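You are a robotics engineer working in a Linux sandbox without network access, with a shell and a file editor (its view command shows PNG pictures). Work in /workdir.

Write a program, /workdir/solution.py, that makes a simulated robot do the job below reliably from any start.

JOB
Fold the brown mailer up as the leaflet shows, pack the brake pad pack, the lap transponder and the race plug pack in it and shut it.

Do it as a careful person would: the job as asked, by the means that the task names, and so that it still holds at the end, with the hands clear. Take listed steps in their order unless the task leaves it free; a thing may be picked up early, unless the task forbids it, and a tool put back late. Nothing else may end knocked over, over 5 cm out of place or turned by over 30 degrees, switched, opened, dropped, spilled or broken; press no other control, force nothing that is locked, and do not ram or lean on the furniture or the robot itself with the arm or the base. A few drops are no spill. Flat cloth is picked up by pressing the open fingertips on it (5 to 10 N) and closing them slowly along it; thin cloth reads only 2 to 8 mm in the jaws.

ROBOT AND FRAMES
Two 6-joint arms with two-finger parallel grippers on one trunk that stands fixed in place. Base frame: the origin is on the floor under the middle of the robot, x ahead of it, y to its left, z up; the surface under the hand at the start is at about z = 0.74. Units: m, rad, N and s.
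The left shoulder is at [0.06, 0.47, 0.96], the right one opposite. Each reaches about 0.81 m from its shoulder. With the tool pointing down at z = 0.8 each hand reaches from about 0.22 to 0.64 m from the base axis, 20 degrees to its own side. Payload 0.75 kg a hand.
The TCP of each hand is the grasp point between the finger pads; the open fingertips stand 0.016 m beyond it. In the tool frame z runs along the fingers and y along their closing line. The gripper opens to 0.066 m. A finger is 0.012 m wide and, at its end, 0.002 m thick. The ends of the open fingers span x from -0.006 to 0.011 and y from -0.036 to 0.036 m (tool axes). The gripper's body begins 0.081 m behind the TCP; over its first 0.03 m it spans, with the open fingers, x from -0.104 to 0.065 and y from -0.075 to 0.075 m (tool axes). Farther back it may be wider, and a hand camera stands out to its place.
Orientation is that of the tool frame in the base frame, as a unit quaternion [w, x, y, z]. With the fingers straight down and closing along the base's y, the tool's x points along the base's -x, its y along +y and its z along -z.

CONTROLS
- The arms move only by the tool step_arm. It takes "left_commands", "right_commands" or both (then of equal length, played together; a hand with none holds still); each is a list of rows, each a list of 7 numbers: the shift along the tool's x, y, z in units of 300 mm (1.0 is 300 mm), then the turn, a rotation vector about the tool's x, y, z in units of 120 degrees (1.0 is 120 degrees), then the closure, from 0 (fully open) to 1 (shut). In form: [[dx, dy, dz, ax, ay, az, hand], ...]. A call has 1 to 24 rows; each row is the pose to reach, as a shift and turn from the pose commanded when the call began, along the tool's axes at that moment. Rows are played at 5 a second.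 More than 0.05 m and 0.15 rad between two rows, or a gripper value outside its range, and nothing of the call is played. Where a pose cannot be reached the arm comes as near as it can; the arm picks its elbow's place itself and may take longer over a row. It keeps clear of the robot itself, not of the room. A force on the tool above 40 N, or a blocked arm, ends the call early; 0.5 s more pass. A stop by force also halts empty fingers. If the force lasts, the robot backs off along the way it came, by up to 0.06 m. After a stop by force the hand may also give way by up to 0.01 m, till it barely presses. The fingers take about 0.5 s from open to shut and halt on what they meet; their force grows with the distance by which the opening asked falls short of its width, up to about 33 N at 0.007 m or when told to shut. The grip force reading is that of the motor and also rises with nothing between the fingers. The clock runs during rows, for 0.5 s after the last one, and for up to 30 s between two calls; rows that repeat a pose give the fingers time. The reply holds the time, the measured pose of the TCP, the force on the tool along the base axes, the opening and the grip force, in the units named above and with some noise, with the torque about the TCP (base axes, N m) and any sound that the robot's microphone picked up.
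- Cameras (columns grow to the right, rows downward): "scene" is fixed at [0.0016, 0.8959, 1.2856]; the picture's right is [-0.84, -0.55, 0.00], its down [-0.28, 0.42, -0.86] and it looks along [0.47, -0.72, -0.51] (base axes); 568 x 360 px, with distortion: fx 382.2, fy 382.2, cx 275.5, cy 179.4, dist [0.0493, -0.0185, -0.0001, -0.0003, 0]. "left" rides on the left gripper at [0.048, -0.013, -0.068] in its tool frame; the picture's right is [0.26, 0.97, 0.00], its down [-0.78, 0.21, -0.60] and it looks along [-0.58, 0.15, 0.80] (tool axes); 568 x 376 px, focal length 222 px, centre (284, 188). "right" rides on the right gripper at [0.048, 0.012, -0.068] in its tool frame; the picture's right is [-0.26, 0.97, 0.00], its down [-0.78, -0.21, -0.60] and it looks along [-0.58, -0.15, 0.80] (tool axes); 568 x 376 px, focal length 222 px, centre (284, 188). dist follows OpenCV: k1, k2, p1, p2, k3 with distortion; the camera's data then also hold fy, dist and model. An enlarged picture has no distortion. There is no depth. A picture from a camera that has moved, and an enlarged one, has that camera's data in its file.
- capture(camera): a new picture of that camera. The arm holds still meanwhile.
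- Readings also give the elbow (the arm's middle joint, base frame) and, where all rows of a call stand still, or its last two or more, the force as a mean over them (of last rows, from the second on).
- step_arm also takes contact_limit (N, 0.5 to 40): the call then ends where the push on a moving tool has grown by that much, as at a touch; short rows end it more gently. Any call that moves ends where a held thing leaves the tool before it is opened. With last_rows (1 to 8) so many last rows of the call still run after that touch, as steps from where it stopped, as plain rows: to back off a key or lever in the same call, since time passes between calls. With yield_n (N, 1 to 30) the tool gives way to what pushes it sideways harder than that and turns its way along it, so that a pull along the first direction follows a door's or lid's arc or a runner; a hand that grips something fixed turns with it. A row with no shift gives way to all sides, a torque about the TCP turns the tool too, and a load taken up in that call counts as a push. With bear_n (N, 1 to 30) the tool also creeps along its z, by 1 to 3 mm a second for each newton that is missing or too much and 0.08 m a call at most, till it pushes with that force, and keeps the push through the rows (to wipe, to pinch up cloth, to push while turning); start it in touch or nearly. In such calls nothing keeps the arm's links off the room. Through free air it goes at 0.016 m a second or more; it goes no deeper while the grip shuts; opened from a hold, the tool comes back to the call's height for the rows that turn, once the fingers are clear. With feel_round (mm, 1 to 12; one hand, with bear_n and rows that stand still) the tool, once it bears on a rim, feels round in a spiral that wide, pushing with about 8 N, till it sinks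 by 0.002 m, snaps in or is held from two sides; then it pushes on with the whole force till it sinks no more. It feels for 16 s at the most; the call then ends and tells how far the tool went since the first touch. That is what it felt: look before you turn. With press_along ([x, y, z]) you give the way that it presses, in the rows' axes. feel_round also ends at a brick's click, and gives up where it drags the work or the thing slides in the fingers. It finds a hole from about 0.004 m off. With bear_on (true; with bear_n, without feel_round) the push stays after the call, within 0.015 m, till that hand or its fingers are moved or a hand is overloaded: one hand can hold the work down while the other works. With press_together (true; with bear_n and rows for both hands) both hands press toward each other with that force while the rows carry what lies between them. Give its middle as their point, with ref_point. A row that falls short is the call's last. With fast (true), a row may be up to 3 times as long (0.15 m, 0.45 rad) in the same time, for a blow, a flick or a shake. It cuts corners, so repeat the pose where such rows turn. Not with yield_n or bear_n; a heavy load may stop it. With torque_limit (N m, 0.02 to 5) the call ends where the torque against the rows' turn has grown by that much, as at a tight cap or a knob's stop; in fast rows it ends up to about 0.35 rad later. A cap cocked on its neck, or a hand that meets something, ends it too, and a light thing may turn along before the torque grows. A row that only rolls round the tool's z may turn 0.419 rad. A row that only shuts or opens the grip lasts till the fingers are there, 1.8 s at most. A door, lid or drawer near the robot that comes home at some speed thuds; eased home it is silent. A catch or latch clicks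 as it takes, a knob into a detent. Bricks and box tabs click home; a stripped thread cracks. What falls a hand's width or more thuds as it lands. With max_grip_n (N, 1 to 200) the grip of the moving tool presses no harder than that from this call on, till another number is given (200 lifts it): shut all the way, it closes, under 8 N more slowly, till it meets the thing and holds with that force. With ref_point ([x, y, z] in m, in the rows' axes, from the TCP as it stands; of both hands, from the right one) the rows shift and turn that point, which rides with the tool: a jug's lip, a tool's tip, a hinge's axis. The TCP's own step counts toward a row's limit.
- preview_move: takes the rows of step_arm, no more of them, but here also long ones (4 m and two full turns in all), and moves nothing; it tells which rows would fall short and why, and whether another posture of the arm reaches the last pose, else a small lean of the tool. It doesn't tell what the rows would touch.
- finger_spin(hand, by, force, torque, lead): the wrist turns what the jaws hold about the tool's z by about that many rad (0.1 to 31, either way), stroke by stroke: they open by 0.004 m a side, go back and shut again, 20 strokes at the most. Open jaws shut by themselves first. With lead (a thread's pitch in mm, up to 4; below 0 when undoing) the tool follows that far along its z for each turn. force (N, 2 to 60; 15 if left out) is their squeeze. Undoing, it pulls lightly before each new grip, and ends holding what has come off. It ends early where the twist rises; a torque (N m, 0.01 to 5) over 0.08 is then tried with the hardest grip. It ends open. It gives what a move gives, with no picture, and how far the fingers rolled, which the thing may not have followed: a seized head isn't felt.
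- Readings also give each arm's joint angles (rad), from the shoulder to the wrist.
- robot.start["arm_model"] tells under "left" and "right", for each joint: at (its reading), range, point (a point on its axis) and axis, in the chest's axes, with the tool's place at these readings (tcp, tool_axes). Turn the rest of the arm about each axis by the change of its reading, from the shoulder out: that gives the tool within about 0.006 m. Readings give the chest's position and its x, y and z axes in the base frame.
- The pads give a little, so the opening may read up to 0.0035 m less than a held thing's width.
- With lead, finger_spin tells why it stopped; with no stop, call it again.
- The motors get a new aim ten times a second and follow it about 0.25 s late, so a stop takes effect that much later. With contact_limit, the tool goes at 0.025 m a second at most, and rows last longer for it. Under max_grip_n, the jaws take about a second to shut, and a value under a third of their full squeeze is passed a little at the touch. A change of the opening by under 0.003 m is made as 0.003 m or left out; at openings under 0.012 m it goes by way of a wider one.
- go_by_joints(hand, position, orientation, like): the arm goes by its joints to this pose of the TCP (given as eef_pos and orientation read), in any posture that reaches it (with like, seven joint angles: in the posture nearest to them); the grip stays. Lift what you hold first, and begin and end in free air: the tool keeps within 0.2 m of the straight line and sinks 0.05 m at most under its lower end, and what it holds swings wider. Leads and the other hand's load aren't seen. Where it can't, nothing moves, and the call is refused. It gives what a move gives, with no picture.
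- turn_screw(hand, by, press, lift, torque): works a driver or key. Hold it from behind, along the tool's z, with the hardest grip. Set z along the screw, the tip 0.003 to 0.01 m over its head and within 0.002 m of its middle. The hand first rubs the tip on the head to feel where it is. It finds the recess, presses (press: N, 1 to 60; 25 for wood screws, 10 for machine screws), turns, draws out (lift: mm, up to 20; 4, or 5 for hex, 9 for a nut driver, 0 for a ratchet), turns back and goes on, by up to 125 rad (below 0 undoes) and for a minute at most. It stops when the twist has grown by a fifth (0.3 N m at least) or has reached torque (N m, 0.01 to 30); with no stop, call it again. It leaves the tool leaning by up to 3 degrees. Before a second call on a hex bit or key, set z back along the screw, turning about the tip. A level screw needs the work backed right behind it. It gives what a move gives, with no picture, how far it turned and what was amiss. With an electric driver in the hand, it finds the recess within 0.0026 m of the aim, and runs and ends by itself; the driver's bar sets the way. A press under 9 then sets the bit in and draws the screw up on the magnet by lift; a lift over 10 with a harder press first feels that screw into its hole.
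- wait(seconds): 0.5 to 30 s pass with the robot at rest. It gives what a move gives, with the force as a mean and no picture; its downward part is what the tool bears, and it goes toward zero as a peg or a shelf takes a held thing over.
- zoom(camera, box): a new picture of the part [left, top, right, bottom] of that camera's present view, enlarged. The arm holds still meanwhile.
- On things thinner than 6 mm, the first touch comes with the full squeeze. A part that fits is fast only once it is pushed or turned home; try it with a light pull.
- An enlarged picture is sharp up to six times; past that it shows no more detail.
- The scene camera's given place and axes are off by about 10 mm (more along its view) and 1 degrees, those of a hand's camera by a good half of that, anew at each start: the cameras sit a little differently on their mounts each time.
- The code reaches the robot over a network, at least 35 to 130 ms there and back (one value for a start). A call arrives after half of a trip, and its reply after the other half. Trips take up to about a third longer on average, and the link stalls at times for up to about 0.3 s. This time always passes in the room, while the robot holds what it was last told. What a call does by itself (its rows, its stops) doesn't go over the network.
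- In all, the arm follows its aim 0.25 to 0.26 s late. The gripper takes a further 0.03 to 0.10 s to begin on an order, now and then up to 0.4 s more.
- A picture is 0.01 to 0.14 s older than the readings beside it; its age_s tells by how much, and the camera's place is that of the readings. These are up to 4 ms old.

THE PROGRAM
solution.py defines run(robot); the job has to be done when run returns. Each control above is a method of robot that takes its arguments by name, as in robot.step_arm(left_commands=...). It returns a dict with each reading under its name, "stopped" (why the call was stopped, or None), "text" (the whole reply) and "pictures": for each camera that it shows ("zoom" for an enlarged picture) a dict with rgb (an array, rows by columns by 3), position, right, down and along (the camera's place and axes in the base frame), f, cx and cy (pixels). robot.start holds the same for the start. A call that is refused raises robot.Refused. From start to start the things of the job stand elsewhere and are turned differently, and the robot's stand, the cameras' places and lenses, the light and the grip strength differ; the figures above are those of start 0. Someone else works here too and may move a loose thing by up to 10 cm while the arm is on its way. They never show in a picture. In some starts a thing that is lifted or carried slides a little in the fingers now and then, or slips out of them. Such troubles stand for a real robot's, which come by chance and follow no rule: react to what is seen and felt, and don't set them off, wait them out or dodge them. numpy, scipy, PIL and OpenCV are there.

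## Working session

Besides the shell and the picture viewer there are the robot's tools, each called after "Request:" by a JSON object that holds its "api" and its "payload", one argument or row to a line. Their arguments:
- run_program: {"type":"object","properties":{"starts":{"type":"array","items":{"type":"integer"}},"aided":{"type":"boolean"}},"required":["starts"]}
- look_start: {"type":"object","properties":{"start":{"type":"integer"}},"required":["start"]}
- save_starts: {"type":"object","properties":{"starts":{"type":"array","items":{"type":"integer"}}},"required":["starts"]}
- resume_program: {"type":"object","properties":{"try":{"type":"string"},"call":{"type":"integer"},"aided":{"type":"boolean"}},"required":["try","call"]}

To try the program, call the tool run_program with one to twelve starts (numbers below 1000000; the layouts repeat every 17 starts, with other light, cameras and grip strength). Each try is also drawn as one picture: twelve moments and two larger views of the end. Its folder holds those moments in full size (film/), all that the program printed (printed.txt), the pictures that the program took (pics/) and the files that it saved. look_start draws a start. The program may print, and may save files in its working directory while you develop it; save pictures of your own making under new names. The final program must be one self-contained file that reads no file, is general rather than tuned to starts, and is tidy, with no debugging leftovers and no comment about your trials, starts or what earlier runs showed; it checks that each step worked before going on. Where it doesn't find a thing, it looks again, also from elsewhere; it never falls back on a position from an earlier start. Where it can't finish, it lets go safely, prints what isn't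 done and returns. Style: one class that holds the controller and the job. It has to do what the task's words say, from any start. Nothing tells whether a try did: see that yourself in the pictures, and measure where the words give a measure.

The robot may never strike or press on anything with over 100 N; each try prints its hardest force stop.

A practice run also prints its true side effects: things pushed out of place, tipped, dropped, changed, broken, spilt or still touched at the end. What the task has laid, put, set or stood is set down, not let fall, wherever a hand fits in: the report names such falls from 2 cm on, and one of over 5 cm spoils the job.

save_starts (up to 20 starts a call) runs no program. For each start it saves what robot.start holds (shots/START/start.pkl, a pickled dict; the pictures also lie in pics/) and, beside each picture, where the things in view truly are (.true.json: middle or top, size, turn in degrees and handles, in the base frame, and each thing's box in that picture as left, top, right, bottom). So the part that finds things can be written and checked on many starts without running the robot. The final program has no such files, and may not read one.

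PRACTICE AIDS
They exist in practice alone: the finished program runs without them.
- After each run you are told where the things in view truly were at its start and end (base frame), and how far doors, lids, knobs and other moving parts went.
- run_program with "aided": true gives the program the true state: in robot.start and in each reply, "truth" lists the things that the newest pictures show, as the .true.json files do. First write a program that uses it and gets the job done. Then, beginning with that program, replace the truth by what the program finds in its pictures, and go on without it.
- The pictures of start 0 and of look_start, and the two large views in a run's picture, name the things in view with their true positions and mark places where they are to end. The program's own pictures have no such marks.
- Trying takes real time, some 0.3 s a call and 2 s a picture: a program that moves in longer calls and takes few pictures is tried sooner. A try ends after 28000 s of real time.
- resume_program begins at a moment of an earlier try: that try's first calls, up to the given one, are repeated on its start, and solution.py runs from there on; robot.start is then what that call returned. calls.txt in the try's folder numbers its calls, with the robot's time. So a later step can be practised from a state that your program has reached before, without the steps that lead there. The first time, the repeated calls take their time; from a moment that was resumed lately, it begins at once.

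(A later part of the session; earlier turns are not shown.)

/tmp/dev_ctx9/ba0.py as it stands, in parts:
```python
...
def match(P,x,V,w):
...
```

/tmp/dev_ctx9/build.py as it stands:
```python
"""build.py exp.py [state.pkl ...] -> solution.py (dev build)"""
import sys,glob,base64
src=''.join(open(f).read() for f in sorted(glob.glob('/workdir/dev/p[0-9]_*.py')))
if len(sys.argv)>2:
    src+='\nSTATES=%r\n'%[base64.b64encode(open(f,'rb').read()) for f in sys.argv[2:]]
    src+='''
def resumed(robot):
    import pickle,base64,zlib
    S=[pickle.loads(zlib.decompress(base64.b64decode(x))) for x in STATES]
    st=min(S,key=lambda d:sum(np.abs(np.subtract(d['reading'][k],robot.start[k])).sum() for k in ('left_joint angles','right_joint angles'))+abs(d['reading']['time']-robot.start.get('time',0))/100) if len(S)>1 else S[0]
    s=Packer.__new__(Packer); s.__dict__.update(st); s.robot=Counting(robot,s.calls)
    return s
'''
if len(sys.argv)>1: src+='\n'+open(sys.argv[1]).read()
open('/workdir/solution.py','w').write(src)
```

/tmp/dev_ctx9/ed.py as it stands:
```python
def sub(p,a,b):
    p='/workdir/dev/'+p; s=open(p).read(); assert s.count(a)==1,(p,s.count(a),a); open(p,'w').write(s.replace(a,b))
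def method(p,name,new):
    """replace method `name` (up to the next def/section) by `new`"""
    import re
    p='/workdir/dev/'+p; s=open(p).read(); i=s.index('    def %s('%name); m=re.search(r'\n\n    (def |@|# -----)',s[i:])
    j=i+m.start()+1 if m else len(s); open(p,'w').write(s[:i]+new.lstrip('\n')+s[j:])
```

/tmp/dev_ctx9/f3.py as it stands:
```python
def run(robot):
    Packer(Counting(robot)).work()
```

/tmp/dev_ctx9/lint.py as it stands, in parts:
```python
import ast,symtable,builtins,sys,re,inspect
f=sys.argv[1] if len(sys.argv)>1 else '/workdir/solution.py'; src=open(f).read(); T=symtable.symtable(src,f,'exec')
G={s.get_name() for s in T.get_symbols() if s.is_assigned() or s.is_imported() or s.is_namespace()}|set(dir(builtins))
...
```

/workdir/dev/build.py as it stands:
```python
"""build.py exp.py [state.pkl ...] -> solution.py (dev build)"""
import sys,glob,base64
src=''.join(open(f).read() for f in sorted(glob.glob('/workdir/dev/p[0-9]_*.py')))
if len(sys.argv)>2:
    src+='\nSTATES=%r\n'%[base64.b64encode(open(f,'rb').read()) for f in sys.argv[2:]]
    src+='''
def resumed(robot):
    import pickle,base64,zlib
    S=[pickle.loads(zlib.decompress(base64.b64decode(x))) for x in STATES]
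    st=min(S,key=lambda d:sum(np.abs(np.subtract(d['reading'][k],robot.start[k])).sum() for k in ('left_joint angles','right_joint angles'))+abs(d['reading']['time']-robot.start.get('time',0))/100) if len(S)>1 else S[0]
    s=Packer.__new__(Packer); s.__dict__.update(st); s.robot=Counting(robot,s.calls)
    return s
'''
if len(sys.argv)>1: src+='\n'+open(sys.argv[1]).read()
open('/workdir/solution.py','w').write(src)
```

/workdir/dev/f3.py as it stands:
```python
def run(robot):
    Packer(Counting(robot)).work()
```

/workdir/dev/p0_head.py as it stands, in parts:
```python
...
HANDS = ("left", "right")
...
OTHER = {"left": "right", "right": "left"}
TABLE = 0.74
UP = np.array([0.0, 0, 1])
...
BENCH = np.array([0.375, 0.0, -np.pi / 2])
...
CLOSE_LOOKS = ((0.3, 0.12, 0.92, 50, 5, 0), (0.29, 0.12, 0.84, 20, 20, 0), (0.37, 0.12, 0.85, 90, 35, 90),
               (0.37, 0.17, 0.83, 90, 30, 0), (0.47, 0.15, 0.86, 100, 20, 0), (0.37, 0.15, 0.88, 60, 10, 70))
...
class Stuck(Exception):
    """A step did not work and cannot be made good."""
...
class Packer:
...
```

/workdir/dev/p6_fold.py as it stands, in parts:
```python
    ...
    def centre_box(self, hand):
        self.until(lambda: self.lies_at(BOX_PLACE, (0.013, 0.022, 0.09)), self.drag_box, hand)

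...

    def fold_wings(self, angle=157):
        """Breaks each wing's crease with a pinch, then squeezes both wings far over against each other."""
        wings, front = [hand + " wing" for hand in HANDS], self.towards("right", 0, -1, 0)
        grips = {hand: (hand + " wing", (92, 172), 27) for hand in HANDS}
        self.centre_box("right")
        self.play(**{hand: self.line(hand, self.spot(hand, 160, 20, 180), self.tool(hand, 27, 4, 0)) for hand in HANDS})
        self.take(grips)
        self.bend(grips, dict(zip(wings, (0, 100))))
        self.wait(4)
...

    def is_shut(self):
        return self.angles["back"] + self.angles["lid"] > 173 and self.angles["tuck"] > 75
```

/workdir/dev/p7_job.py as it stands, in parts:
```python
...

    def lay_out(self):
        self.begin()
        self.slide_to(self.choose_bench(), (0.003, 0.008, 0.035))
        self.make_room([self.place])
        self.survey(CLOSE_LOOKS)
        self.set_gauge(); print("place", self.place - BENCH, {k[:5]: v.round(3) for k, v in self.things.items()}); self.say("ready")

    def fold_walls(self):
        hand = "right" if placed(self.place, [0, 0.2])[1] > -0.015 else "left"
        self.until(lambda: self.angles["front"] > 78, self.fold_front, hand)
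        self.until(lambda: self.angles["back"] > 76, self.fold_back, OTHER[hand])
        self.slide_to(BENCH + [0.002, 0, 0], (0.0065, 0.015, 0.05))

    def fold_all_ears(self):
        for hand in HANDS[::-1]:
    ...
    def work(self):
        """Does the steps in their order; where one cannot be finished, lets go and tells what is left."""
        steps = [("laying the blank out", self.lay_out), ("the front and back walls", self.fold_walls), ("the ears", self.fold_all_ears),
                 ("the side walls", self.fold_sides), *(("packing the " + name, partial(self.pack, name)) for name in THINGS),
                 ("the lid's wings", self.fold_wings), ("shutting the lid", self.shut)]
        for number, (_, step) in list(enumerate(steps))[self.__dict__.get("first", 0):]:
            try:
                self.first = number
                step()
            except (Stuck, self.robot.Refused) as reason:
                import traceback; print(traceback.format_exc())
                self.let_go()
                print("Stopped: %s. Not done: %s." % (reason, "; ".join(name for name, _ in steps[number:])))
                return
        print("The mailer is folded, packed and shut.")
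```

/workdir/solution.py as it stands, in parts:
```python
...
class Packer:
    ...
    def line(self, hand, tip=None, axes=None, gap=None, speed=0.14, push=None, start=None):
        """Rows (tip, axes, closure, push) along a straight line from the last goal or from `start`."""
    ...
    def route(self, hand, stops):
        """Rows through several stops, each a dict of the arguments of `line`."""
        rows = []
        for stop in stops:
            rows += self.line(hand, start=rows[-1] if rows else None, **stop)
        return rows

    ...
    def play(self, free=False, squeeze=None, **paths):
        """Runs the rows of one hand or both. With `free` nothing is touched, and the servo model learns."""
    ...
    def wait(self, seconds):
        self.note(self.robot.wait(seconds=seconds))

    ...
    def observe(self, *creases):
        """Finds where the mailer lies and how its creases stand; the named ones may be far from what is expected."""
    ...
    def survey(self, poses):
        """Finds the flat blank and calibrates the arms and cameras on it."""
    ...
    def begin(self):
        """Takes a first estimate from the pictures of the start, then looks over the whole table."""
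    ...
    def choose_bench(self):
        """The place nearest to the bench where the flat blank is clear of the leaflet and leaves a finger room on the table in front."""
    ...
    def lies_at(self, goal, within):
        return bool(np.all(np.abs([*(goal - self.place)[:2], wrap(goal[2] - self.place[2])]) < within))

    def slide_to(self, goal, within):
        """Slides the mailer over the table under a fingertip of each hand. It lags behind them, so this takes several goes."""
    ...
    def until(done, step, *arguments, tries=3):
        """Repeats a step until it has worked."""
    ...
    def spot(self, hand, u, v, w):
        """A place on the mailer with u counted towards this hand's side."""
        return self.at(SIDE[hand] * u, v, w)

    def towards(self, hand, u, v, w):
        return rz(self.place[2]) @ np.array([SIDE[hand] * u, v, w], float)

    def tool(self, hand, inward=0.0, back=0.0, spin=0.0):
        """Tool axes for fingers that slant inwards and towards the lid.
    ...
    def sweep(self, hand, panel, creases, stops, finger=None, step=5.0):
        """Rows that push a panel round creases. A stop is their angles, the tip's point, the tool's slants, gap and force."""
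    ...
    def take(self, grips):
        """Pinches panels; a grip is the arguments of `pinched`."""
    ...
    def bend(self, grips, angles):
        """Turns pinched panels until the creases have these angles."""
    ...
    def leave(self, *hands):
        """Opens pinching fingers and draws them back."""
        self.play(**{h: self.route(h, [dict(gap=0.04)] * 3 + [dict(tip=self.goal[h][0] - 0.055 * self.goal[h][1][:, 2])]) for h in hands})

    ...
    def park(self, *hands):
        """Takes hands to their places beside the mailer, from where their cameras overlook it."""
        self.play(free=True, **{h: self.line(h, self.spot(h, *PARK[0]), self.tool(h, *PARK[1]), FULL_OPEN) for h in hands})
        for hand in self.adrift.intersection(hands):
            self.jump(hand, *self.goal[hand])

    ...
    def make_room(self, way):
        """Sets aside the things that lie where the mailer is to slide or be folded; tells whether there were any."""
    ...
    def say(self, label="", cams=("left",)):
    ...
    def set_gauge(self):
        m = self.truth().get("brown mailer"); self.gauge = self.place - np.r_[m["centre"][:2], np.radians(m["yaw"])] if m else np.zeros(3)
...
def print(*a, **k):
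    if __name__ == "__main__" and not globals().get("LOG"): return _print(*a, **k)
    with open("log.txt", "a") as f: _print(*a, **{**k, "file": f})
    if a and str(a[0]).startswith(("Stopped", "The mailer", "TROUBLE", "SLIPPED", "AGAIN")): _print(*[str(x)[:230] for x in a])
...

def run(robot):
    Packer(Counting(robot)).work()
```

```bash
cd /workdir; for d in data/049_*; do echo $d; grep -h -i -A3 "sounds\|heard" $d/printed.txt | cut -c1-200 | head -9; done; grep -h "lid=.* LW=" data/06*/log.txt | sed 's/.*lid=/lid=/; s/|.*//' | paste - - | tr '\n' ';'
```

```text
data/049_13
   sounds 26 []
[obs:right outer,right inner t=528 #351] RIW=109.0 ROW=89.8 RWT=69.6 | M [5. 2. 1.] -0.4 t0 | 
[obs: t=535 #356]  | M [0. 4. 1.] -0.4 t0 | r [30.2 -2.1  3.2]/[-1.2  1.1 -1.5]
[raised t=554 #365] LIW=12.0 LOW=2.4 LWT=12.2 RBE=88.8 RFE=88.8 RIW=83.7 ROW=86.2 RWT=57.8 | M [-1.  2.  1.] -0.4 t0 | l [-173.6   -9.6   36.9]/[-3.6 -2.5 -9.8] r [29.5 -3.3  3.3]/[-2.8  1.  -1.3]
--
   sounds 26 []
[obs:left outer,left inner t=613 #406] LFE=74.8 RIW=63.9 ROW=51.3 RWT=51.4 | M [1. 3. 1.] -0.4 t0 | 
pick brake pad pack left 0.93 [ 0.  0. -0.]
   lifted l [-382.2   55.7   36.9]/[-1.2 -1.5 -5.6] g49.3 F[ 1.  1. -8.] stops so far
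data/049_15
   sounds 26 []
[obs:right outer,right inner t=465 #296] LIW=0.7 LWT=0.9 RFE=88.6 RIW=63.3 ROW=51.4 RWT=53.0 | M [-12.  -8.   1.] -1.3 t0 | 
[obs: t=472 #301] FW=86.0 RBE=97.6 RFE=98.0 RIW=83.2 ROW=54.6 RWT=36.9 | M [-2.  1.  1.] 0.7 t0 | r [28.4 -3.4  4.6]/[-3.  -0.2 -0. ]
[raised t=490 #309] BW=86.6 FW=86.7 LIW=13.6 LOW=9.2 LWT=23.7 RBE=118.1 RFE=118.3 RIW=81.4 ROW=58.1 | M [-1. -2.  1.] 0.7 t0 | l [-154.   -15.5   45.2]/[11.2 -7.3 -1.2] r [25.  -6.4  3.8]/[-6.4 -1.2 -
--
   sounds 26 []
[obs:left outer,left inner t=550 #350] LBE=88.4 LFE=87.6 LIW=47.6 LOW=50.2 LWT=54.7 RIW=59.4 ROW=45.6 RWT=47.7 | M [ -7. -11.   1.] 1.7 t0 | 
pick brake pad pack left 0.92 [-0.002  0.001 -0.03 ]
   lifted l [-336.8   88.1   41.6]/[ 0.   0.2 -0.9] g49.2 F[ 0.  1. -8.]
data/049_6
   sounds 14 ['click', 'click']
[obs:right outer,right inner t=441 #279] RBE=89.5 RFE=89.5 RIW=98.9 ROW=89.6 RWT=80.3 | M [ 2. -1.  1.] 0.3 t0 | 
[obs: t=448 #284] BW=87.8 FW=87.8 | M [ 1. -1.  1.] 0.3 t0 | r [31.7 -3.3  3. ]/[ 0.3 -0.1 -1.7]
[raised t=467 #293] LIW=13.7 LOW=11.0 LWT=14.4 | M [-1. -1.  1.] 0.3 t0 | l [-161.2  -12.4   42.6]/[ 5.6 -5.7 -4. ] r [29.1 -3.1  2.8]/[-2.3  0.1 -1.8]
--
   sounds 26 []
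[obs:left outer,left inner t=527 #334] LBE=89.5 LFE=89.5 LIW=102.5 LWT=76.6 | M [-2. -1.  1.] 0.3 t0 | 
pick brake pad pack left 0.95 [-0.002  0.003  0.017]
   lifted l [-318.9  -17.1   41.3]/[-0.4 -0.9 -1.2] g49.5 F[ 0.  1. -7.]
data/049_7
   sounds 26 []
[obs:right outer,right inner t=464 #303] RBE=87.5 RFE=87.4 RIW=63.0 ROW=51.0 RWT=45.6 | M [ 22. -42.   1.] 1.2 t0 | 
TROUBLE time: 470.2 | right hand out of reach, approached as far as the arm can: row 7 (row 7: the arm would meet the robot's body; short by 0.004 m and 0.0 rad) | stops so far: 1, the hardest at 40 N
[obs: t=470 #308] BW=77.8 FW=80.1 lid=0.3 ROW=47.3 | M [1. 4. 1.] -0.8 t0 | r [30.2 -1.3  3.3]/[-1.2  1.9 -1.3]
lid=4 LW=49 RW=48 	lid=3 LW=91 RW=92 ;lid=5 LW=49 RW=50 	lid=5 tuck=-1 LW=91 RW=91 ;lid=4 LW=49 RW=50 	lid=3 LW=89 RW=91 ;lid=4 LW=49 RW=50 	lid=4 LW=90 RW=92 ;lid=6 LW=49 RW=50 	lid=5 LW=92 RW=92(89) ;lid=7 LW=49 RW=50 	lid=4 LW=93(90) RW=90 ;lid=4 tuck=-3(0) LW=90 	lid=4 LW=49 RW=50 ;lid=4 LW=92 RW=90 	lid=88(91) tuck=136(88) LW=93(90) ;lid=5 LW=49 RW=51 	lid=4 tuck=-0 LW=87 RW=90 ;lid=-0 LW=48 RW=50 	lid=0 tuck=-0 LW=92 RW=89 ;lid=5 LW=49 RW=50 	lid=4 LW=88 RW=95(91) ;lid=1 LW=49 RW=49 	lid=2 LW=90 RW=92 ;lid=90 tuck=85(88) LW=95(91) 	lid=2 LW=48 RW=50 ;lid=3 LW=92 RW=91 	lid=1 LW=49 RW=50 ;lid=2 LW=89 RW=91 	;
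```

```bash
cd /workdir; cat > /tmp/e.py <<'E'
exec(open('/workdir/dev/ed.py').read())
method('p6_fold.py','is_shut','''
    def is_shut(self):
        """Under a lid that lies this low, a tuck that is bent this far can only be inside the front wall."""
        return self.angles["back"] + self.angles["lid"] > 175 and self.angles["tuck"] > 55
''')
method('p6_fold.py','fold_wings','''
    def start_wings(self):
        """Breaks each wing's crease with a pinch, while the other hand holds the box by the other wing."""
        grips = {hand: (hand + " wing", (92, 172), 27) for hand in HANDS}
        self.play(**{hand: self.line(hand, self.spot(hand, 160, 20, 180), self.tool(hand, 27, 4, 0)) for hand in HANDS})
        self.take(grips)
        self.bend(grips, dict(zip(WINGS, (0, 100))))
        self.wait(4)
        self.bend(grips, dict(zip(WINGS, (25, 42))))
        self.bend(grips, dict(zip(WINGS, (100, 42))))
        self.wait(4)
        self.bend(grips, dict.fromkeys(WINGS, 48))
        self.leave(*HANDS)
        self.observe(*WINGS, "lid")

    def squeeze_wings(self):
        """Squeezes both wings far over towards the lid at once, so that the pushes on the box cancel."""
        front = self.towards("right", 0, -1, 0)
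        stops = [(angle, (112.3, 176), (58, 4, 0), 0.0055 + 0.035 * np.sin(np.radians(max(angle, 55))), force)
                 for angle, force in ((32, 0), (50, 1), (65, 2), (90, 3), (115, 3), (135, 3), (157, 2))]
        rows = {hand: self.sweep(hand, wing, wing, stops, front) for hand, wing in zip(HANDS, WINGS)}
        self.play(**{hand: self.route(hand, [dict(tip=tip - 0.05 * axes[:, 2] + 0.025 * UP, axes=axes, gap=0.035),
                                             dict(tip=tip - 0.03 * axes[:, 2]), dict(tip=tip, speed=0.07)])
                     for hand, ((tip, axes, *_), *_) in rows.items()})
        self.play(**rows)
        self.wait(6)
        self.say("wings over")
        back = [(*stop[:4], 0) for stop in stops[:1:-1]]
        self.play(**{hand: self.sweep(hand, wing, wing, back, front, 8) for hand, wing in zip(HANDS, WINGS)})
        self.angles.update(dict.fromkeys(WINGS, 90))
        self.leave(*HANDS)
        self.park(*HANDS)
        self.observe(*WINGS, "lid")

    def fold_wings(self):
        self.centre_box("right")
        self.until(lambda: min(map(self.angles.get, WINGS)) > 36, self.start_wings)
        self.until(lambda: min(map(self.angles.get, WINGS)) > 83, self.squeeze_wings)
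''')
sub('p0_head.py','''TABLE = 0.74''','''WINGS = ("left wing", "right wing")
TABLE = 0.74''')
method('p7_job.py','lay_out','''
    def lay_out(self):
        """Slides the blank to where both hands can work on it, clears that place and calibrates closely there."""
        self.begin()
        bench, within = self.choose_bench(), np.array([0.003, 0.008, 0.035])
        for _ in range(3):
            self.slide_to(bench, within)
            self.make_room([self.place])
            self.survey(CLOSE_LOOKS)
            self.set_gauge(); print("place", self.place - BENCH, {k[:5]: v.round(3) for k, v in self.things.items()}); self.say("ready")
            if self.lies_at(bench, 2.5 * within):
                return
        raise Stuck("the blank did not stay in its place")
''')
E
python3 /tmp/e.py; cat > dev/final.py <<'E'
"""final.py -> solution.py without any dev helpers"""
import glob,re
src=''.join(open(f).read() for f in sorted(glob.glob('/workdir/dev/p[0-8]_*.py')))
out=[]
for l in src.split('\n'):
    t=l.strip()
    if re.match(r'self\.(say|where|keep|trace|report|packed|trouble|set_gauge)\(|self\.seen =|self\.first =|import traceback|if _: print',t): continue
    if t.startswith('print(') and not t.startswith(('print("Stopped','print("The mailer')): continue
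    out.append(l)
src='\n'.join(out).replace('list(enumerate(steps))[self.__dict__.get("first", 0):]','enumerate(steps)')
src=re.sub(r'(?<!\n)\n(    # -----)',r'\n\n\1',src)
src=src.rstrip()+'\n\n\ndef run(robot):\n    Packer(robot).work()\n'
open('/workdir/solution.py','w').write(src)
E
python3 dev/final.py; python3 dev/lint.py; wc solution.py; awk 'length>140' solution.py | wc -l; grep -n "print\|robot\.n\|truth" solution.py
```

```text
bad call come 1576
unused __init__
unused run
unused local outline {'flat'}
unused local observe {'doubt'}
unused local let_go {'gap'}
  1948  13555 111112 solution.py
14
1942:                print("Stopped: %s. Not done: %s." % (reason, "; ".join(name for name, _ in steps[number:])))
1944:        print("The mailer is folded, packed and shut.")
```

```bash
cd /workdir; python3 dev/build.py dev/f3.py; python3 dev/lint.py
```

```text
bad call come 1600
no attr told 2008
unused run
unused local outline {'flat'}
unused local let_go {'gap'}
unused local report {'sd'}
unused local trace {'row'}
unused local dump {'name'}
```

Request:
{"api": "run_program", "payload": {
  "starts": [103,105,106,102,104,115,112,109,111,110,117,118],
  "aided": true
}}

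```text
start 103: the program ran to its end; ended at 885 s after 489 calls; force stops 0; side effects: none; picture: runs/063_start103/film.png
truly, at the start (base frame, m): brown mailer middle [0.445, -0.125, 0.741], turned -134.0 degrees; brake pad pack middle [0.475, 0.142, 0.748], turned 172.0 degrees; brown mailer inside top [0.447, -0.127, 0.743], turned -134.0 degrees; lap transponder middle [0.487, -0.464, 0.749], turned -38.0 degrees; race plug pack middle [0.364, -0.411, 0.751], turned 45.0 degrees; brown mailer right inner wall middle [0.318, -0.257, 0.741], turned to 0.0 degrees (shut 90.0, open 0.0); brown mailer right back ear middle [0.429, -0.26, 0.741], turned to 0.0 degrees (shut 90.0, open 0.0); brown mailer right wall top middle [0.34, -0.234, 0.741], turned to 0.0 degrees (shut 90.0, open 0.0); brown mailer right lid wing middle [0.497, -0.311, 0.741], turned to 0.0 degrees (shut 90.0, open 0.0); brown mailer right outer wall middle [0.363, -0.21, 0.741], turned to -0.0 degrees (shut 90.0, open 0.0); brown mailer front wall middle [0.384, -0.067, 0.741], turned to 0.0 degrees (shut 90.0, open 0.0); brown mailer right front ear middle [0.31, -0.147, 0.741], turned to -0.0 degrees (shut 90.0, open 0.0); brown mailer left front ear middle [0.46, 0.011, 0.741], turned to -0.0 degrees (shut 90.0, open 0.0); brown mailer back wall middle [0.505, -0.182, 0.741], turned to -0.0 degrees (shut 90.0, open 0.0); brown mailer lid middle [0.564, -0.239, 0.741], turned to -0.0 degrees (shut 90.0, open 0.0); brown mailer left outer wall middle [0.526, -0.039, 0.741], turned to -0.0 degrees (shut 90.0, open 0.0)
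truly, at the end (base frame, m): brown mailer middle [0.383, 0.0, 0.741], turned -87.0 degrees; brown mailer left wall top middle [0.379, 0.085, 0.801], turned to 81.3 degrees (shut 90.0, open 0.0); brown mailer right wall top middle [0.388, -0.085, 0.801], turned to 81.4 degrees (shut 90.0, open 0.0); brown mailer left outer wall middle [0.378, 0.088, 0.771], turned to 89.6 degrees (shut 90.0, open 0.0); brown mailer right outer wall middle [0.389, -0.088, 0.771], turned to 89.6 degrees (shut 90.0, open 0.0); brown mailer left inner wall middle [0.379, 0.081, 0.773], turned to 97.9 degrees (shut 90.0, open 0.0); brown mailer right inner wall middle [0.388, -0.081, 0.773], turned to 97.8 degrees (shut 90.0, open 0.0); brown mailer lid middle [0.384, 0.0, 0.798], turned to 91.2 degrees (shut 90.0, open 0.0); brown mailer front wall middle [0.329, -0.003, 0.771], turned to 89.2 degrees (shut 90.0, open 0.0); brown mailer tuck flap middle [0.332, -0.003, 0.77], turned to 88.4 degrees (shut 90.0, open 0.0); brown mailer back wall middle [0.437, 0.003, 0.771], turned to 91.2 degrees (shut 90.0, open 0.0)
truly, parts that move: brown mailer right inner wall turns from 90 (shut) to 0 (open) degrees: 0 at the start, 0 to 107.4 on the way, 97.8 at the end; brown mailer right back ear turns from 90 (shut) to 0 (open) degrees: 0 at the start, -28.4 to 158.3 on the way, 89.5 at the end; brown mailer right wall top turns from 90 (shut) to 0 (open) degrees: 0 at the start, -0.4 to 98.6 on the way, 81.4 at the end; brown mailer right lid wing turns from 90 (shut) to 0 (open) degrees: 0 at the start, 0 to 152.2 on the way, 89 at the end; brown mailer right outer wall turns from 90 (shut) to 0 (open) degrees: -0 at the start, -0 to 90.5 on the way, 89.6 at the end; brown mailer front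 wall turns from 90 (shut) to 0 (open) degrees: 0 at the start, 0 to 148.2 on the way, 89.2 at the end; brown mailer right front ear turns from 90 (shut) to 0 (open) degrees: -0 at the start, -33.3 to 160.1 on the way, 89.5 at the end; brown mailer left front ear turns from 90 (shut) to 0 (open) degrees: -0 at the start, -33.3 to 160.1 on the way, 89.9 at the end
The mailer is folded, packed and shut.

start 105: the program ran to its end; ended at 871 s after 470 calls; force stops 0; side effects: none; picture: runs/063_start105/film.png
truly, at the start (base frame, m): brown mailer middle [0.341, -0.123, 0.741], turned -81.0 degrees; brake pad pack middle [0.424, 0.207, 0.748], turned -102.0 degrees; brown mailer inside top [0.345, -0.122, 0.743], turned -81.0 degrees; lap transponder middle [0.396, -0.424, 0.749], turned -158.0 degrees; race plug pack middle [0.521, -0.366, 0.751], turned 149.0 degrees; brown mailer left outer wall middle [0.323, -0.006, 0.741], turned to -0.0 degrees (shut 90.0, open 0.0); brown mailer left front ear middle [0.243, -0.028, 0.741], turned to -0.0 degrees (shut 90.0, open 0.0); brown mailer left wall top middle [0.318, 0.026, 0.741], turned to 0.0 degrees (shut 90.0, open 0.0); brown mailer left inner wall middle [0.313, 0.058, 0.741], turned to 0.0 degrees (shut 90.0, open 0.0); brown mailer left back ear middle [0.405, -0.003, 0.741], turned to 0.0 degrees (shut 90.0, open 0.0); brown mailer front wall middle [0.259, -0.135, 0.741], turned to 0.0 degrees (shut 90.0, open 0.0); brown mailer right inner wall middle [0.368, -0.304, 0.741], turned to 0.0 degrees (shut 90.0, open 0.0); brown mailer right wall top middle [0.364, -0.272, 0.741], turned to 0.0 degrees (shut 90.0, open 0.0); brown mailer right outer wall middle [0.359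, -0.24, 0.741], turned to -0.0 degrees (shut 90.0, open 0.0); brown mailer back wall middle [0.423, -0.11, 0.741], turned to -0.0 degrees (shut 90.0, open 0.0); brown mailer right front ear middle [0.276, -0.243, 0.741], turned to -0.0 degrees (shut 90.0, open 0.0)
truly, at the end (base frame, m): brown mailer middle [0.383, -0.003, 0.741], turned -89.0 degrees; brown mailer left wall top middle [0.381, 0.082, 0.801], turned to 81.1 degrees (shut 90.0, open 0.0); brown mailer right wall top middle [0.384, -0.088, 0.801], turned to 80.6 degrees (shut 90.0, open 0.0); brown mailer left outer wall middle [0.381, 0.085, 0.771], turned to 89.6 degrees (shut 90.0, open 0.0); brown mailer left lid wing middle [0.382, 0.074, 0.777], turned to 89.6 degrees (shut 90.0, open 0.0); brown mailer left inner wall middle [0.382, 0.078, 0.773], turned to 98.1 degrees (shut 90.0, open 0.0); brown mailer right outer wall middle [0.384, -0.092, 0.771], turned to 89.6 degrees (shut 90.0, open 0.0); brown mailer right lid wing middle [0.384, -0.08, 0.777], turned to 90.2 degrees (shut 90.0, open 0.0); brown mailer right inner wall middle [0.384, -0.084, 0.773], turned to 98.6 degrees (shut 90.0, open 0.0); brown mailer lid middle [0.383, -0.003, 0.798], turned to 91.3 degrees (shut 90.0, open 0.0); brown mailer front wall middle [0.328, -0.004, 0.771], turned to 89.2 degrees (shut 90.0, open 0.0); brown mailer tuck flap middle [0.331, -0.004, 0.77], turned to 88.3 degrees (shut 90.0, open 0.0); brown mailer back wall middle [0.436, -0.002, 0.771], turned to 91.2 degrees (shut 90.0, open 0.0)
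truly, parts that move: brown mailer left outer wall turns from 90 (shut) to 0 (open) degrees: -0 at the start, -0 to 90.4 on the way, 89.6 at the end; brown mailer left front ear turns from 90 (shut) to 0 (open) degrees: -0 at the start, -35.7 to 158.7 on the way, 89.9 at the end; brown mailer left wall top turns from 90 (shut) to 0 (open) degrees: 0 at the start, -0.4 to 98.3 on the way, 81.1 at the end; brown mailer left inner wall turns from 90 (shut) to 0 (open) degrees: 0 at the start, 0 to 108.3 on the way, 98.1 at the end; brown mailer left back ear turns from 90 (shut) to 0 (open) degrees: 0 at the start, -27.8 to 160.8 on the way, 90 at the end; brown mailer front wall turns from 90 (shut) to 0 (open) degrees: 0 at the start, 0 to 148.8 on the way, 89.2 at the end; brown mailer right inner wall turns from 90 (shut) to 0 (open) degrees: 0 at the start, 0 to 103 on the way, 98.6 at the end; brown mailer right wall top turns from 90 (shut) to 0 (open) degrees: 0 at the start, -0.4 to 98.4 on the way, 80.6 at the end
The mailer is folded, packed and shut.

start 106: the program ran to its end; ended at 906 s after 504 calls; force stops 0; side effects: none; picture: runs/063_start106/film.png
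truly, at the start (base frame, m): brown mailer middle [0.316, 0.035, 0.741], turned -87.0 degrees; brake pad pack middle [0.317, 0.391, 0.748], turned -108.0 degrees; brown mailer inside top [0.32, 0.035, 0.743], turned -87.0 degrees; lap transponder middle [0.344, -0.242, 0.749], turned 98.0 degrees; race plug pack middle [0.48, -0.172, 0.751], turned 52.0 degrees; brown mailer right inner wall middle [0.325, -0.148, 0.741], turned to 0.0 degrees (shut 90.0, open 0.0); brown mailer right wall top middle [0.323, -0.116, 0.741], turned to 0.0 degrees (shut 90.0, open 0.0); brown mailer right back ear middle [0.403, -0.07, 0.741], turned to 0.0 degrees (shut 90.0, open 0.0); brown mailer right outer wall middle [0.322, -0.083, 0.741], turned to -0.0 degrees (shut 90.0, open 0.0); brown mailer right lid wing middle [0.487, -0.056, 0.741], turned to 0.0 degrees (shut 90.0, open 0.0); brown mailer right front ear middle [0.239, -0.078, 0.741], turned to -0.0 degrees (shut 90.0, open 0.0); brown mailer left wall top middle [0.309, 0.185, 0.741], turned to 0.0 degrees (shut 90.0, open 0.0); brown mailer left inner wall middle [0.308, 0.218, 0.741], turned to 0.0 degrees (shut 90.0, open 0.0); brown mailer left back ear middle [0.393, 0.147, 0.741], turned to 0.0 degrees (shut 90.0, open 0.0); brown mailer left outer wall middle [0.311, 0.152, 0.741], turned to -0.0 degrees (shut 90.0, open 0.0); brown mailer back wall middle [0.4, 0.038, 0.741], turned to -0.0 degrees (shut 90.0, open 0.0)
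truly, at the end (base frame, m): brown mailer middle [0.379, -0.002, 0.741], turned -87.0 degrees; brown mailer left wall top middle [0.375, 0.083, 0.801], turned to 81.0 degrees (shut 90.0, open 0.0); brown mailer right wall top middle [0.383, -0.088, 0.801], turned to 80.6 degrees (shut 90.0, open 0.0); brown mailer left outer wall middle [0.375, 0.086, 0.771], turned to 89.6 degrees (shut 90.0, open 0.0); brown mailer left inner wall middle [0.375, 0.079, 0.773], turned to 98.2 degrees (shut 90.0, open 0.0); brown mailer right outer wall middle [0.383, -0.091, 0.771], turned to 89.6 degrees (shut 90.0, open 0.0); brown mailer right inner wall middle [0.382, -0.084, 0.773], turned to 98.6 degrees (shut 90.0, open 0.0); brown mailer lid middle [0.379, -0.002, 0.798], turned to 91.4 degrees (shut 90.0, open 0.0); brown mailer front wall middle [0.325, -0.005, 0.771], turned to 89.3 degrees (shut 90.0, open 0.0); brown mailer back wall middle [0.432, 0.0, 0.771], turned to 91.1 degrees (shut 90.0, open 0.0); mailer leaflet middle [0.725, -0.112, 0.873], turned -103.0 degrees
truly, parts that move: brown mailer right inner wall turns from 90 (shut) to 0 (open) degrees: 0 at the start, 0 to 109.1 on the way, 98.6 at the end; brown mailer right wall top turns from 90 (shut) to 0 (open) degrees: 0 at the start, -0.4 to 98.3 on the way, 80.6 at the end; brown mailer right back ear turns from 90 (shut) to 0 (open) degrees: 0 at the start, -27.9 to 159.2 on the way, 89.5 at the end; brown mailer right outer wall turns from 90 (shut) to 0 (open) degrees: -0 at the start, -0.1 to 90.4 on the way, 89.6 at the end; brown mailer right lid wing turns from 90 (shut) to 0 (open) degrees: 0 at the start, -0.3 to 153.9 on the way, 89 at the end; brown mailer right front ear turns from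 90 (shut) to 0 (open) degrees: -0 at the start, -33.4 to 160.3 on the way, 89.5 at the end; brown mailer left wall top turns from 90 (shut) to 0 (open) degrees: 0 at the start, -0.5 to 98.5 on the way, 81 at the end; brown mailer left inner wall turns from 90 (shut) to 0 (open) degrees: 0 at the start, 0 to 102.3 on the way, 98.2 at the end
TROUBLE #351 time: 639.0 | heard: thud | stopped in row 8 (left hand): the held thing left the tool; the commanded pose is now the measured one
SLIPPED brake pad pack 351 [-116.  -20.   99.]
TROUBLE #488 time: 879.7 | stopped in row 11 (right hand): the held thing left the tool; the commanded pose is now the measured one
The mailer is folded, packed and shut.

start 102: the program ran to its end; ended at 72 s after 53 calls; force stops 0; side effects: none; picture: runs/063_start102/film.png
truly, at the start (base frame, m): brown mailer middle [0.483, 0.195, 0.741], turned 33.0 degrees; brake pad pack middle [0.308, 0.513, 0.748], turned 66.0 degrees; brown mailer inside top [0.481, 0.198, 0.743], turned 33.0 degrees; lap transponder middle [0.477, -0.118, 0.749], turned -170.0 degrees; race plug pack middle [0.519, -0.265, 0.751], turned 111.0 degrees; brown mailer back wall middle [0.438, 0.265, 0.741], turned to -0.0 degrees (shut 90.0, open 0.0); brown mailer lid middle [0.394, 0.334, 0.741], turned to -0.0 degrees (shut 90.0, open 0.0); brown mailer left back ear middle [0.347, 0.205, 0.741], turned to 0.0 degrees (shut 90.0, open 0.0); brown mailer left lid wing middle [0.311, 0.281, 0.741], turned to 0.0 degrees (shut 90.0, open 0.0); brown mailer left outer wall middle [0.384, 0.131, 0.741], turned to -0.0 degrees (shut 90.0, open 0.0); brown mailer right back ear middle [0.53, 0.323, 0.741], turned to 0.0 degrees (shut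 90.0, open 0.0); brown mailer tuck flap middle [0.351, 0.4, 0.741], turned to -0.0 degrees (shut 90.0, open 0.0); brown mailer right lid wing middle [0.476, 0.388, 0.741], turned to 0.0 degrees (shut 90.0, open 0.0); brown mailer left wall top middle [0.356, 0.113, 0.741], turned to 0.0 degrees (shut 90.0, open 0.0); brown mailer left inner wall middle [0.329, 0.096, 0.741], turned to 0.0 degrees (shut 90.0, open 0.0); brown mailer right outer wall middle [0.582, 0.259, 0.741], turned to -0.0 degrees (shut 90.0, open 0.0)
truly, at the end (base frame, m): brown mailer middle [0.454, 0.13, 0.742], turned 9.0 degrees; brake pad pack middle [0.308, 0.513, 0.748], turned 66.0 degrees; brown mailer inside top [0.453, 0.134, 0.743], turned 9.0 degrees; lap transponder middle [0.432, -0.321, 0.749], turned 149.0 degrees; race plug pack middle [0.549, -0.284, 0.751], turned 112.0 degrees; brown mailer left inner wall middle [0.273, 0.101, 0.742], turned to 0.0 degrees (shut 90.0, open 0.0); brown mailer tuck flap middle [0.415, 0.371, 0.741], turned to 0.0 degrees (shut 90.0, open 0.0); brown mailer left wall top middle [0.305, 0.106, 0.742], turned to -0.0 degrees (shut 90.0, open 0.0); brown mailer left outer wall middle [0.337, 0.112, 0.742], turned to 0.0 degrees (shut 90.0, open 0.0); brown mailer left front ear middle [0.36, 0.032, 0.742], turned to 0.0 degrees (shut 90.0, open 0.0); brown mailer lid middle [0.427, 0.294, 0.742], turned to -0.0 degrees (shut 90.0, open 0.0); brown mailer right lid wing middle [0.525, 0.31, 0.742], turned to 0.0 degrees (shut 90.0, open 0.0); brown mailer left back ear middle [0.334, 0.194, 0.742], turned to 0.0 degrees (shut 90.0, open 0.0); brown mailer left lid wing middle [0.33, 0.279, 0.742], turned to 0.0 degrees (shut 90.0, open 0.0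); brown mailer back wall middle [0.441, 0.213, 0.742], turned to -0.0 degrees (shut 90.0, open 0.0); brown mailer right back ear middle [0.548, 0.229, 0.742], turned to 0.0 degrees (shut 90.0, open 0.0)
truly, parts that move: brown mailer back wall turns from 90 (shut) to 0 (open) degrees: -0 at the start, -0 to -0 on the way, -0 at the end; brown mailer lid turns from 90 (shut) to 0 (open) degrees: -0 at the start, -0 to -0 on the way, -0 at the end; brown mailer left back ear turns from 90 (shut) to 0 (open) degrees: 0 at the start, 0 to 0 on the way, 0 at the end; brown mailer left lid wing turns from 90 (shut) to 0 (open) degrees: 0 at the start, 0 to 0 on the way, 0 at the end; brown mailer left outer wall turns from 90 (shut) to 0 (open) degrees: -0 at the start, -0 to -0 on the way, 0 at the end; brown mailer right back ear turns from 90 (shut) to 0 (open) degrees: 0 at the start, 0 to 0 on the way, 0 at the end; brown mailer tuck flap turns from 90 (shut) to 0 (open) degrees: -0 at the start, -0 to -0 on the way, 0 at the end; brown mailer right lid wing turns from 90 (shut) to 0 (open) degrees: 0 at the start, 0 to 0 on the way, 0 at the end
TROUBLE #51 time: 66.1 | right hand out of reach, approached as far as the arm can: row 7 (row 7: the arm would meet the robot's body; short by 0.003 m and 0.0 rad)
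Stopped: an arm fell short of its pose. Not done: laying the blank out; the front and back walls; the ears; the side walls; packing the brake pad pack; packing the lap transponder; packing the race plug pack; the lid's wings; shut

start 104: the program ran to its end; ended at 893 s after 504 calls; force stops 0; side effects: none; picture: runs/063_start104/film.png
truly, at the start (base frame, m): brown mailer middle [0.293, -0.065, 0.741], turned -105.0 degrees; brake pad pack middle [0.364, 0.303, 0.748], turned 111.0 degrees; brown mailer inside top [0.297, -0.066, 0.743], turned -105.0 degrees; lap transponder middle [0.271, -0.397, 0.749], turned -169.0 degrees; race plug pack middle [0.394, -0.286, 0.751], turned 20.0 degrees; brown mailer left outer wall middle [0.324, 0.049, 0.741], turned to -0.0 degrees (shut 90.0, open 0.0); brown mailer left wall top middle [0.333, 0.08, 0.741], turned to 0.0 degrees (shut 90.0, open 0.0); brown mailer left inner wall middle [0.341, 0.111, 0.741], turned to 0.0 degrees (shut 90.0, open 0.0); brown mailer left back ear middle [0.401, 0.018, 0.741], turned to 0.0 degrees (shut 90.0, open 0.0); brown mailer left front ear middle [0.242, 0.061, 0.741], turned to -0.0 degrees (shut 90.0, open 0.0); brown mailer back wall middle [0.373, -0.087, 0.741], turned to -0.0 degrees (shut 90.0, open 0.0); brown mailer left lid wing middle [0.479, -0.014, 0.741], turned to 0.0 degrees (shut 90.0, open 0.0); brown mailer front wall middle [0.213, -0.043, 0.741], turned to 0.0 degrees (shut 90.0, open 0.0); brown mailer lid middle [0.452, -0.109, 0.741], turned to -0.0 degrees (shut 90.0, open 0.0); brown mailer right back ear middle [0.343, -0.192, 0.741], turned to 0.0 degrees (shut 90.0, open 0.0); brown mailer right outer wall middle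 [0.261, -0.179, 0.741], turned to -0.0 degrees (shut 90.0, open 0.0)
truly, at the end (base frame, m): brown mailer middle [0.383, 0.001, 0.741], turned -88.0 degrees; brown mailer left wall top middle [0.38, 0.086, 0.801], turned to 80.5 degrees (shut 90.0, open 0.0); brown mailer right wall top middle [0.385, -0.085, 0.801], turned to 80.6 degrees (shut 90.0, open 0.0); brown mailer left outer wall middle [0.38, 0.089, 0.771], turned to 89.6 degrees (shut 90.0, open 0.0); brown mailer left inner wall middle [0.381, 0.082, 0.773], turned to 98.7 degrees (shut 90.0, open 0.0); brown mailer right outer wall middle [0.385, -0.088, 0.771], turned to 89.6 degrees (shut 90.0, open 0.0); brown mailer right inner wall middle [0.385, -0.081, 0.773], turned to 98.6 degrees (shut 90.0, open 0.0); brown mailer lid middle [0.383, 0.001, 0.798], turned to 91.4 degrees (shut 90.0, open 0.0); brown mailer front wall middle [0.328, -0.001, 0.771], turned to 89.3 degrees (shut 90.0, open 0.0); brown mailer tuck flap middle [0.331, -0.001, 0.77], turned to 88.2 degrees (shut 90.0, open 0.0); brown mailer back wall middle [0.436, 0.002, 0.771], turned to 91.1 degrees (shut 90.0, open 0.0); mailer leaflet middle [0.661, -0.216, 0.873], turned -101.0 degrees
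truly, parts that move: brown mailer left outer wall turns from 90 (shut) to 0 (open) degrees: -0 at the start, -0 to 90.4 on the way, 89.6 at the end; brown mailer left wall top turns from 90 (shut) to 0 (open) degrees: 0 at the start, -0.4 to 98.6 on the way, 80.5 at the end; brown mailer left inner wall turns from 90 (shut) to 0 (open) degrees: 0 at the start, 0 to 100.2 on the way, 98.7 at the end; brown mailer left back ear turns from 90 (shut) to 0 (open) degrees: 0 at the start, -29.5 to 159.8 on the way, 89.5 at the end; brown mailer left front ear turns from 90 (shut) to 0 (open) degrees: -0 at the start, -35.5 to 160.8 on the way, 89.5 at the end; brown mailer back wall turns from 90 (shut) to 0 (open) degrees: -0 at the start, -0 to 148.8 on the way, 91.1 at the end; brown mailer left lid wing turns from 90 (shut) to 0 (open) degrees: 0 at the start, -0.3 to 154.4 on the way, 90.7 at the end; brown mailer front wall turns from 90 (shut) to 0 (open) degrees: 0 at the start, 0 to 148.7 on the way, 89.3 at the end
The mailer is folded, packed and shut.

start 115: the program ran to its end; ended at 910 s after 494 calls; force stops 0; side effects: none; picture: runs/063_start115/film.png
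truly, at the start (base frame, m): brown mailer middle [0.332, -0.048, 0.741], turned -109.0 degrees; brake pad pack middle [0.39, 0.221, 0.748], turned 121.0 degrees; brown mailer inside top [0.336, -0.049, 0.743], turned -109.0 degrees; lap transponder middle [0.36, -0.365, 0.749], turned 113.0 degrees; race plug pack middle [0.388, -0.457, 0.751], turned -20.0 degrees; brown mailer left outer wall middle [0.37, 0.064, 0.741], turned to -0.0 degrees (shut 90.0, open 0.0); brown mailer left wall top middle [0.38, 0.095, 0.741], turned to 0.0 degrees (shut 90.0, open 0.0); brown mailer left back ear middle [0.445, 0.029, 0.741], turned to 0.0 degrees (shut 90.0, open 0.0); brown mailer back wall middle [0.411, -0.075, 0.741], turned to -0.0 degrees (shut 90.0, open 0.0); brown mailer left front ear middle [0.289, 0.081, 0.741], turned to -0.0 degrees (shut 90.0, open 0.0); brown mailer front wall middle [0.253, -0.021, 0.741], turned to 0.0 degrees (shut 90.0, open 0.0); brown mailer left inner wall middle [0.39, 0.126, 0.741], turned to 0.0 degrees (shut 90.0, open 0.0); brown mailer left lid wing middle [0.521, -0.007, 0.741], turned to 0.0 degrees (shut 90.0, open 0.0); brown mailer lid middle [0.489, -0.101, 0.741], turned to -0.0 degrees (shut 90.0, open 0.0); brown mailer right outer wall middle [0.294, -0.16, 0.741], turned to -0.0 degrees (shut 90.0, open 0.0); brown mailer right lid wing middle [0.458, -0.194, 0.741], turned to 0.0 degrees (shut 90.0, open 0.0)
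truly, at the end (base frame, m): brown mailer middle [0.387, 0.004, 0.741], turned -88.0 degrees; brown mailer left wall top middle [0.384, 0.089, 0.801], turned to 80.8 degrees (shut 90.0, open 0.0); brown mailer right wall top middle [0.39, -0.081, 0.801], turned to 79.8 degrees (shut 90.0, open 0.0); brown mailer left outer wall middle [0.384, 0.092, 0.771], turned to 89.6 degrees (shut 90.0, open 0.0); brown mailer left inner wall middle [0.384, 0.085, 0.773], turned to 98.4 degrees (shut 90.0, open 0.0); brown mailer left lid wing middle [0.385, 0.08, 0.777], turned to 93.1 degrees (shut 90.0, open 0.0); brown mailer right outer wall middle [0.391, -0.085, 0.771], turned to 89.6 degrees (shut 90.0, open 0.0); brown mailer right lid wing middle [0.391, -0.074, 0.777], turned to 89.0 degrees (shut 90.0, open 0.0); brown mailer right inner wall middle [0.39, -0.078, 0.773], turned to 99.4 degrees (shut 90.0, open 0.0); brown mailer lid middle [0.388, 0.004, 0.799], turned to 90.8 degrees (shut 90.0, open 0.0); brown mailer tuck flap middle [0.336, 0.002, 0.771], turned to 88.8 degrees (shut 90.0, open 0.0); brown mailer front wall middle [0.333, 0.002, 0.771], turned to 89.3 degrees (shut 90.0, open 0.0); brown mailer back wall middle [0.441, 0.006, 0.771], turned to 91.0 degrees (shut 90.0, open 0.0); mailer leaflet middle [0.703, -0.181, 0.873], turned -97.0 degrees
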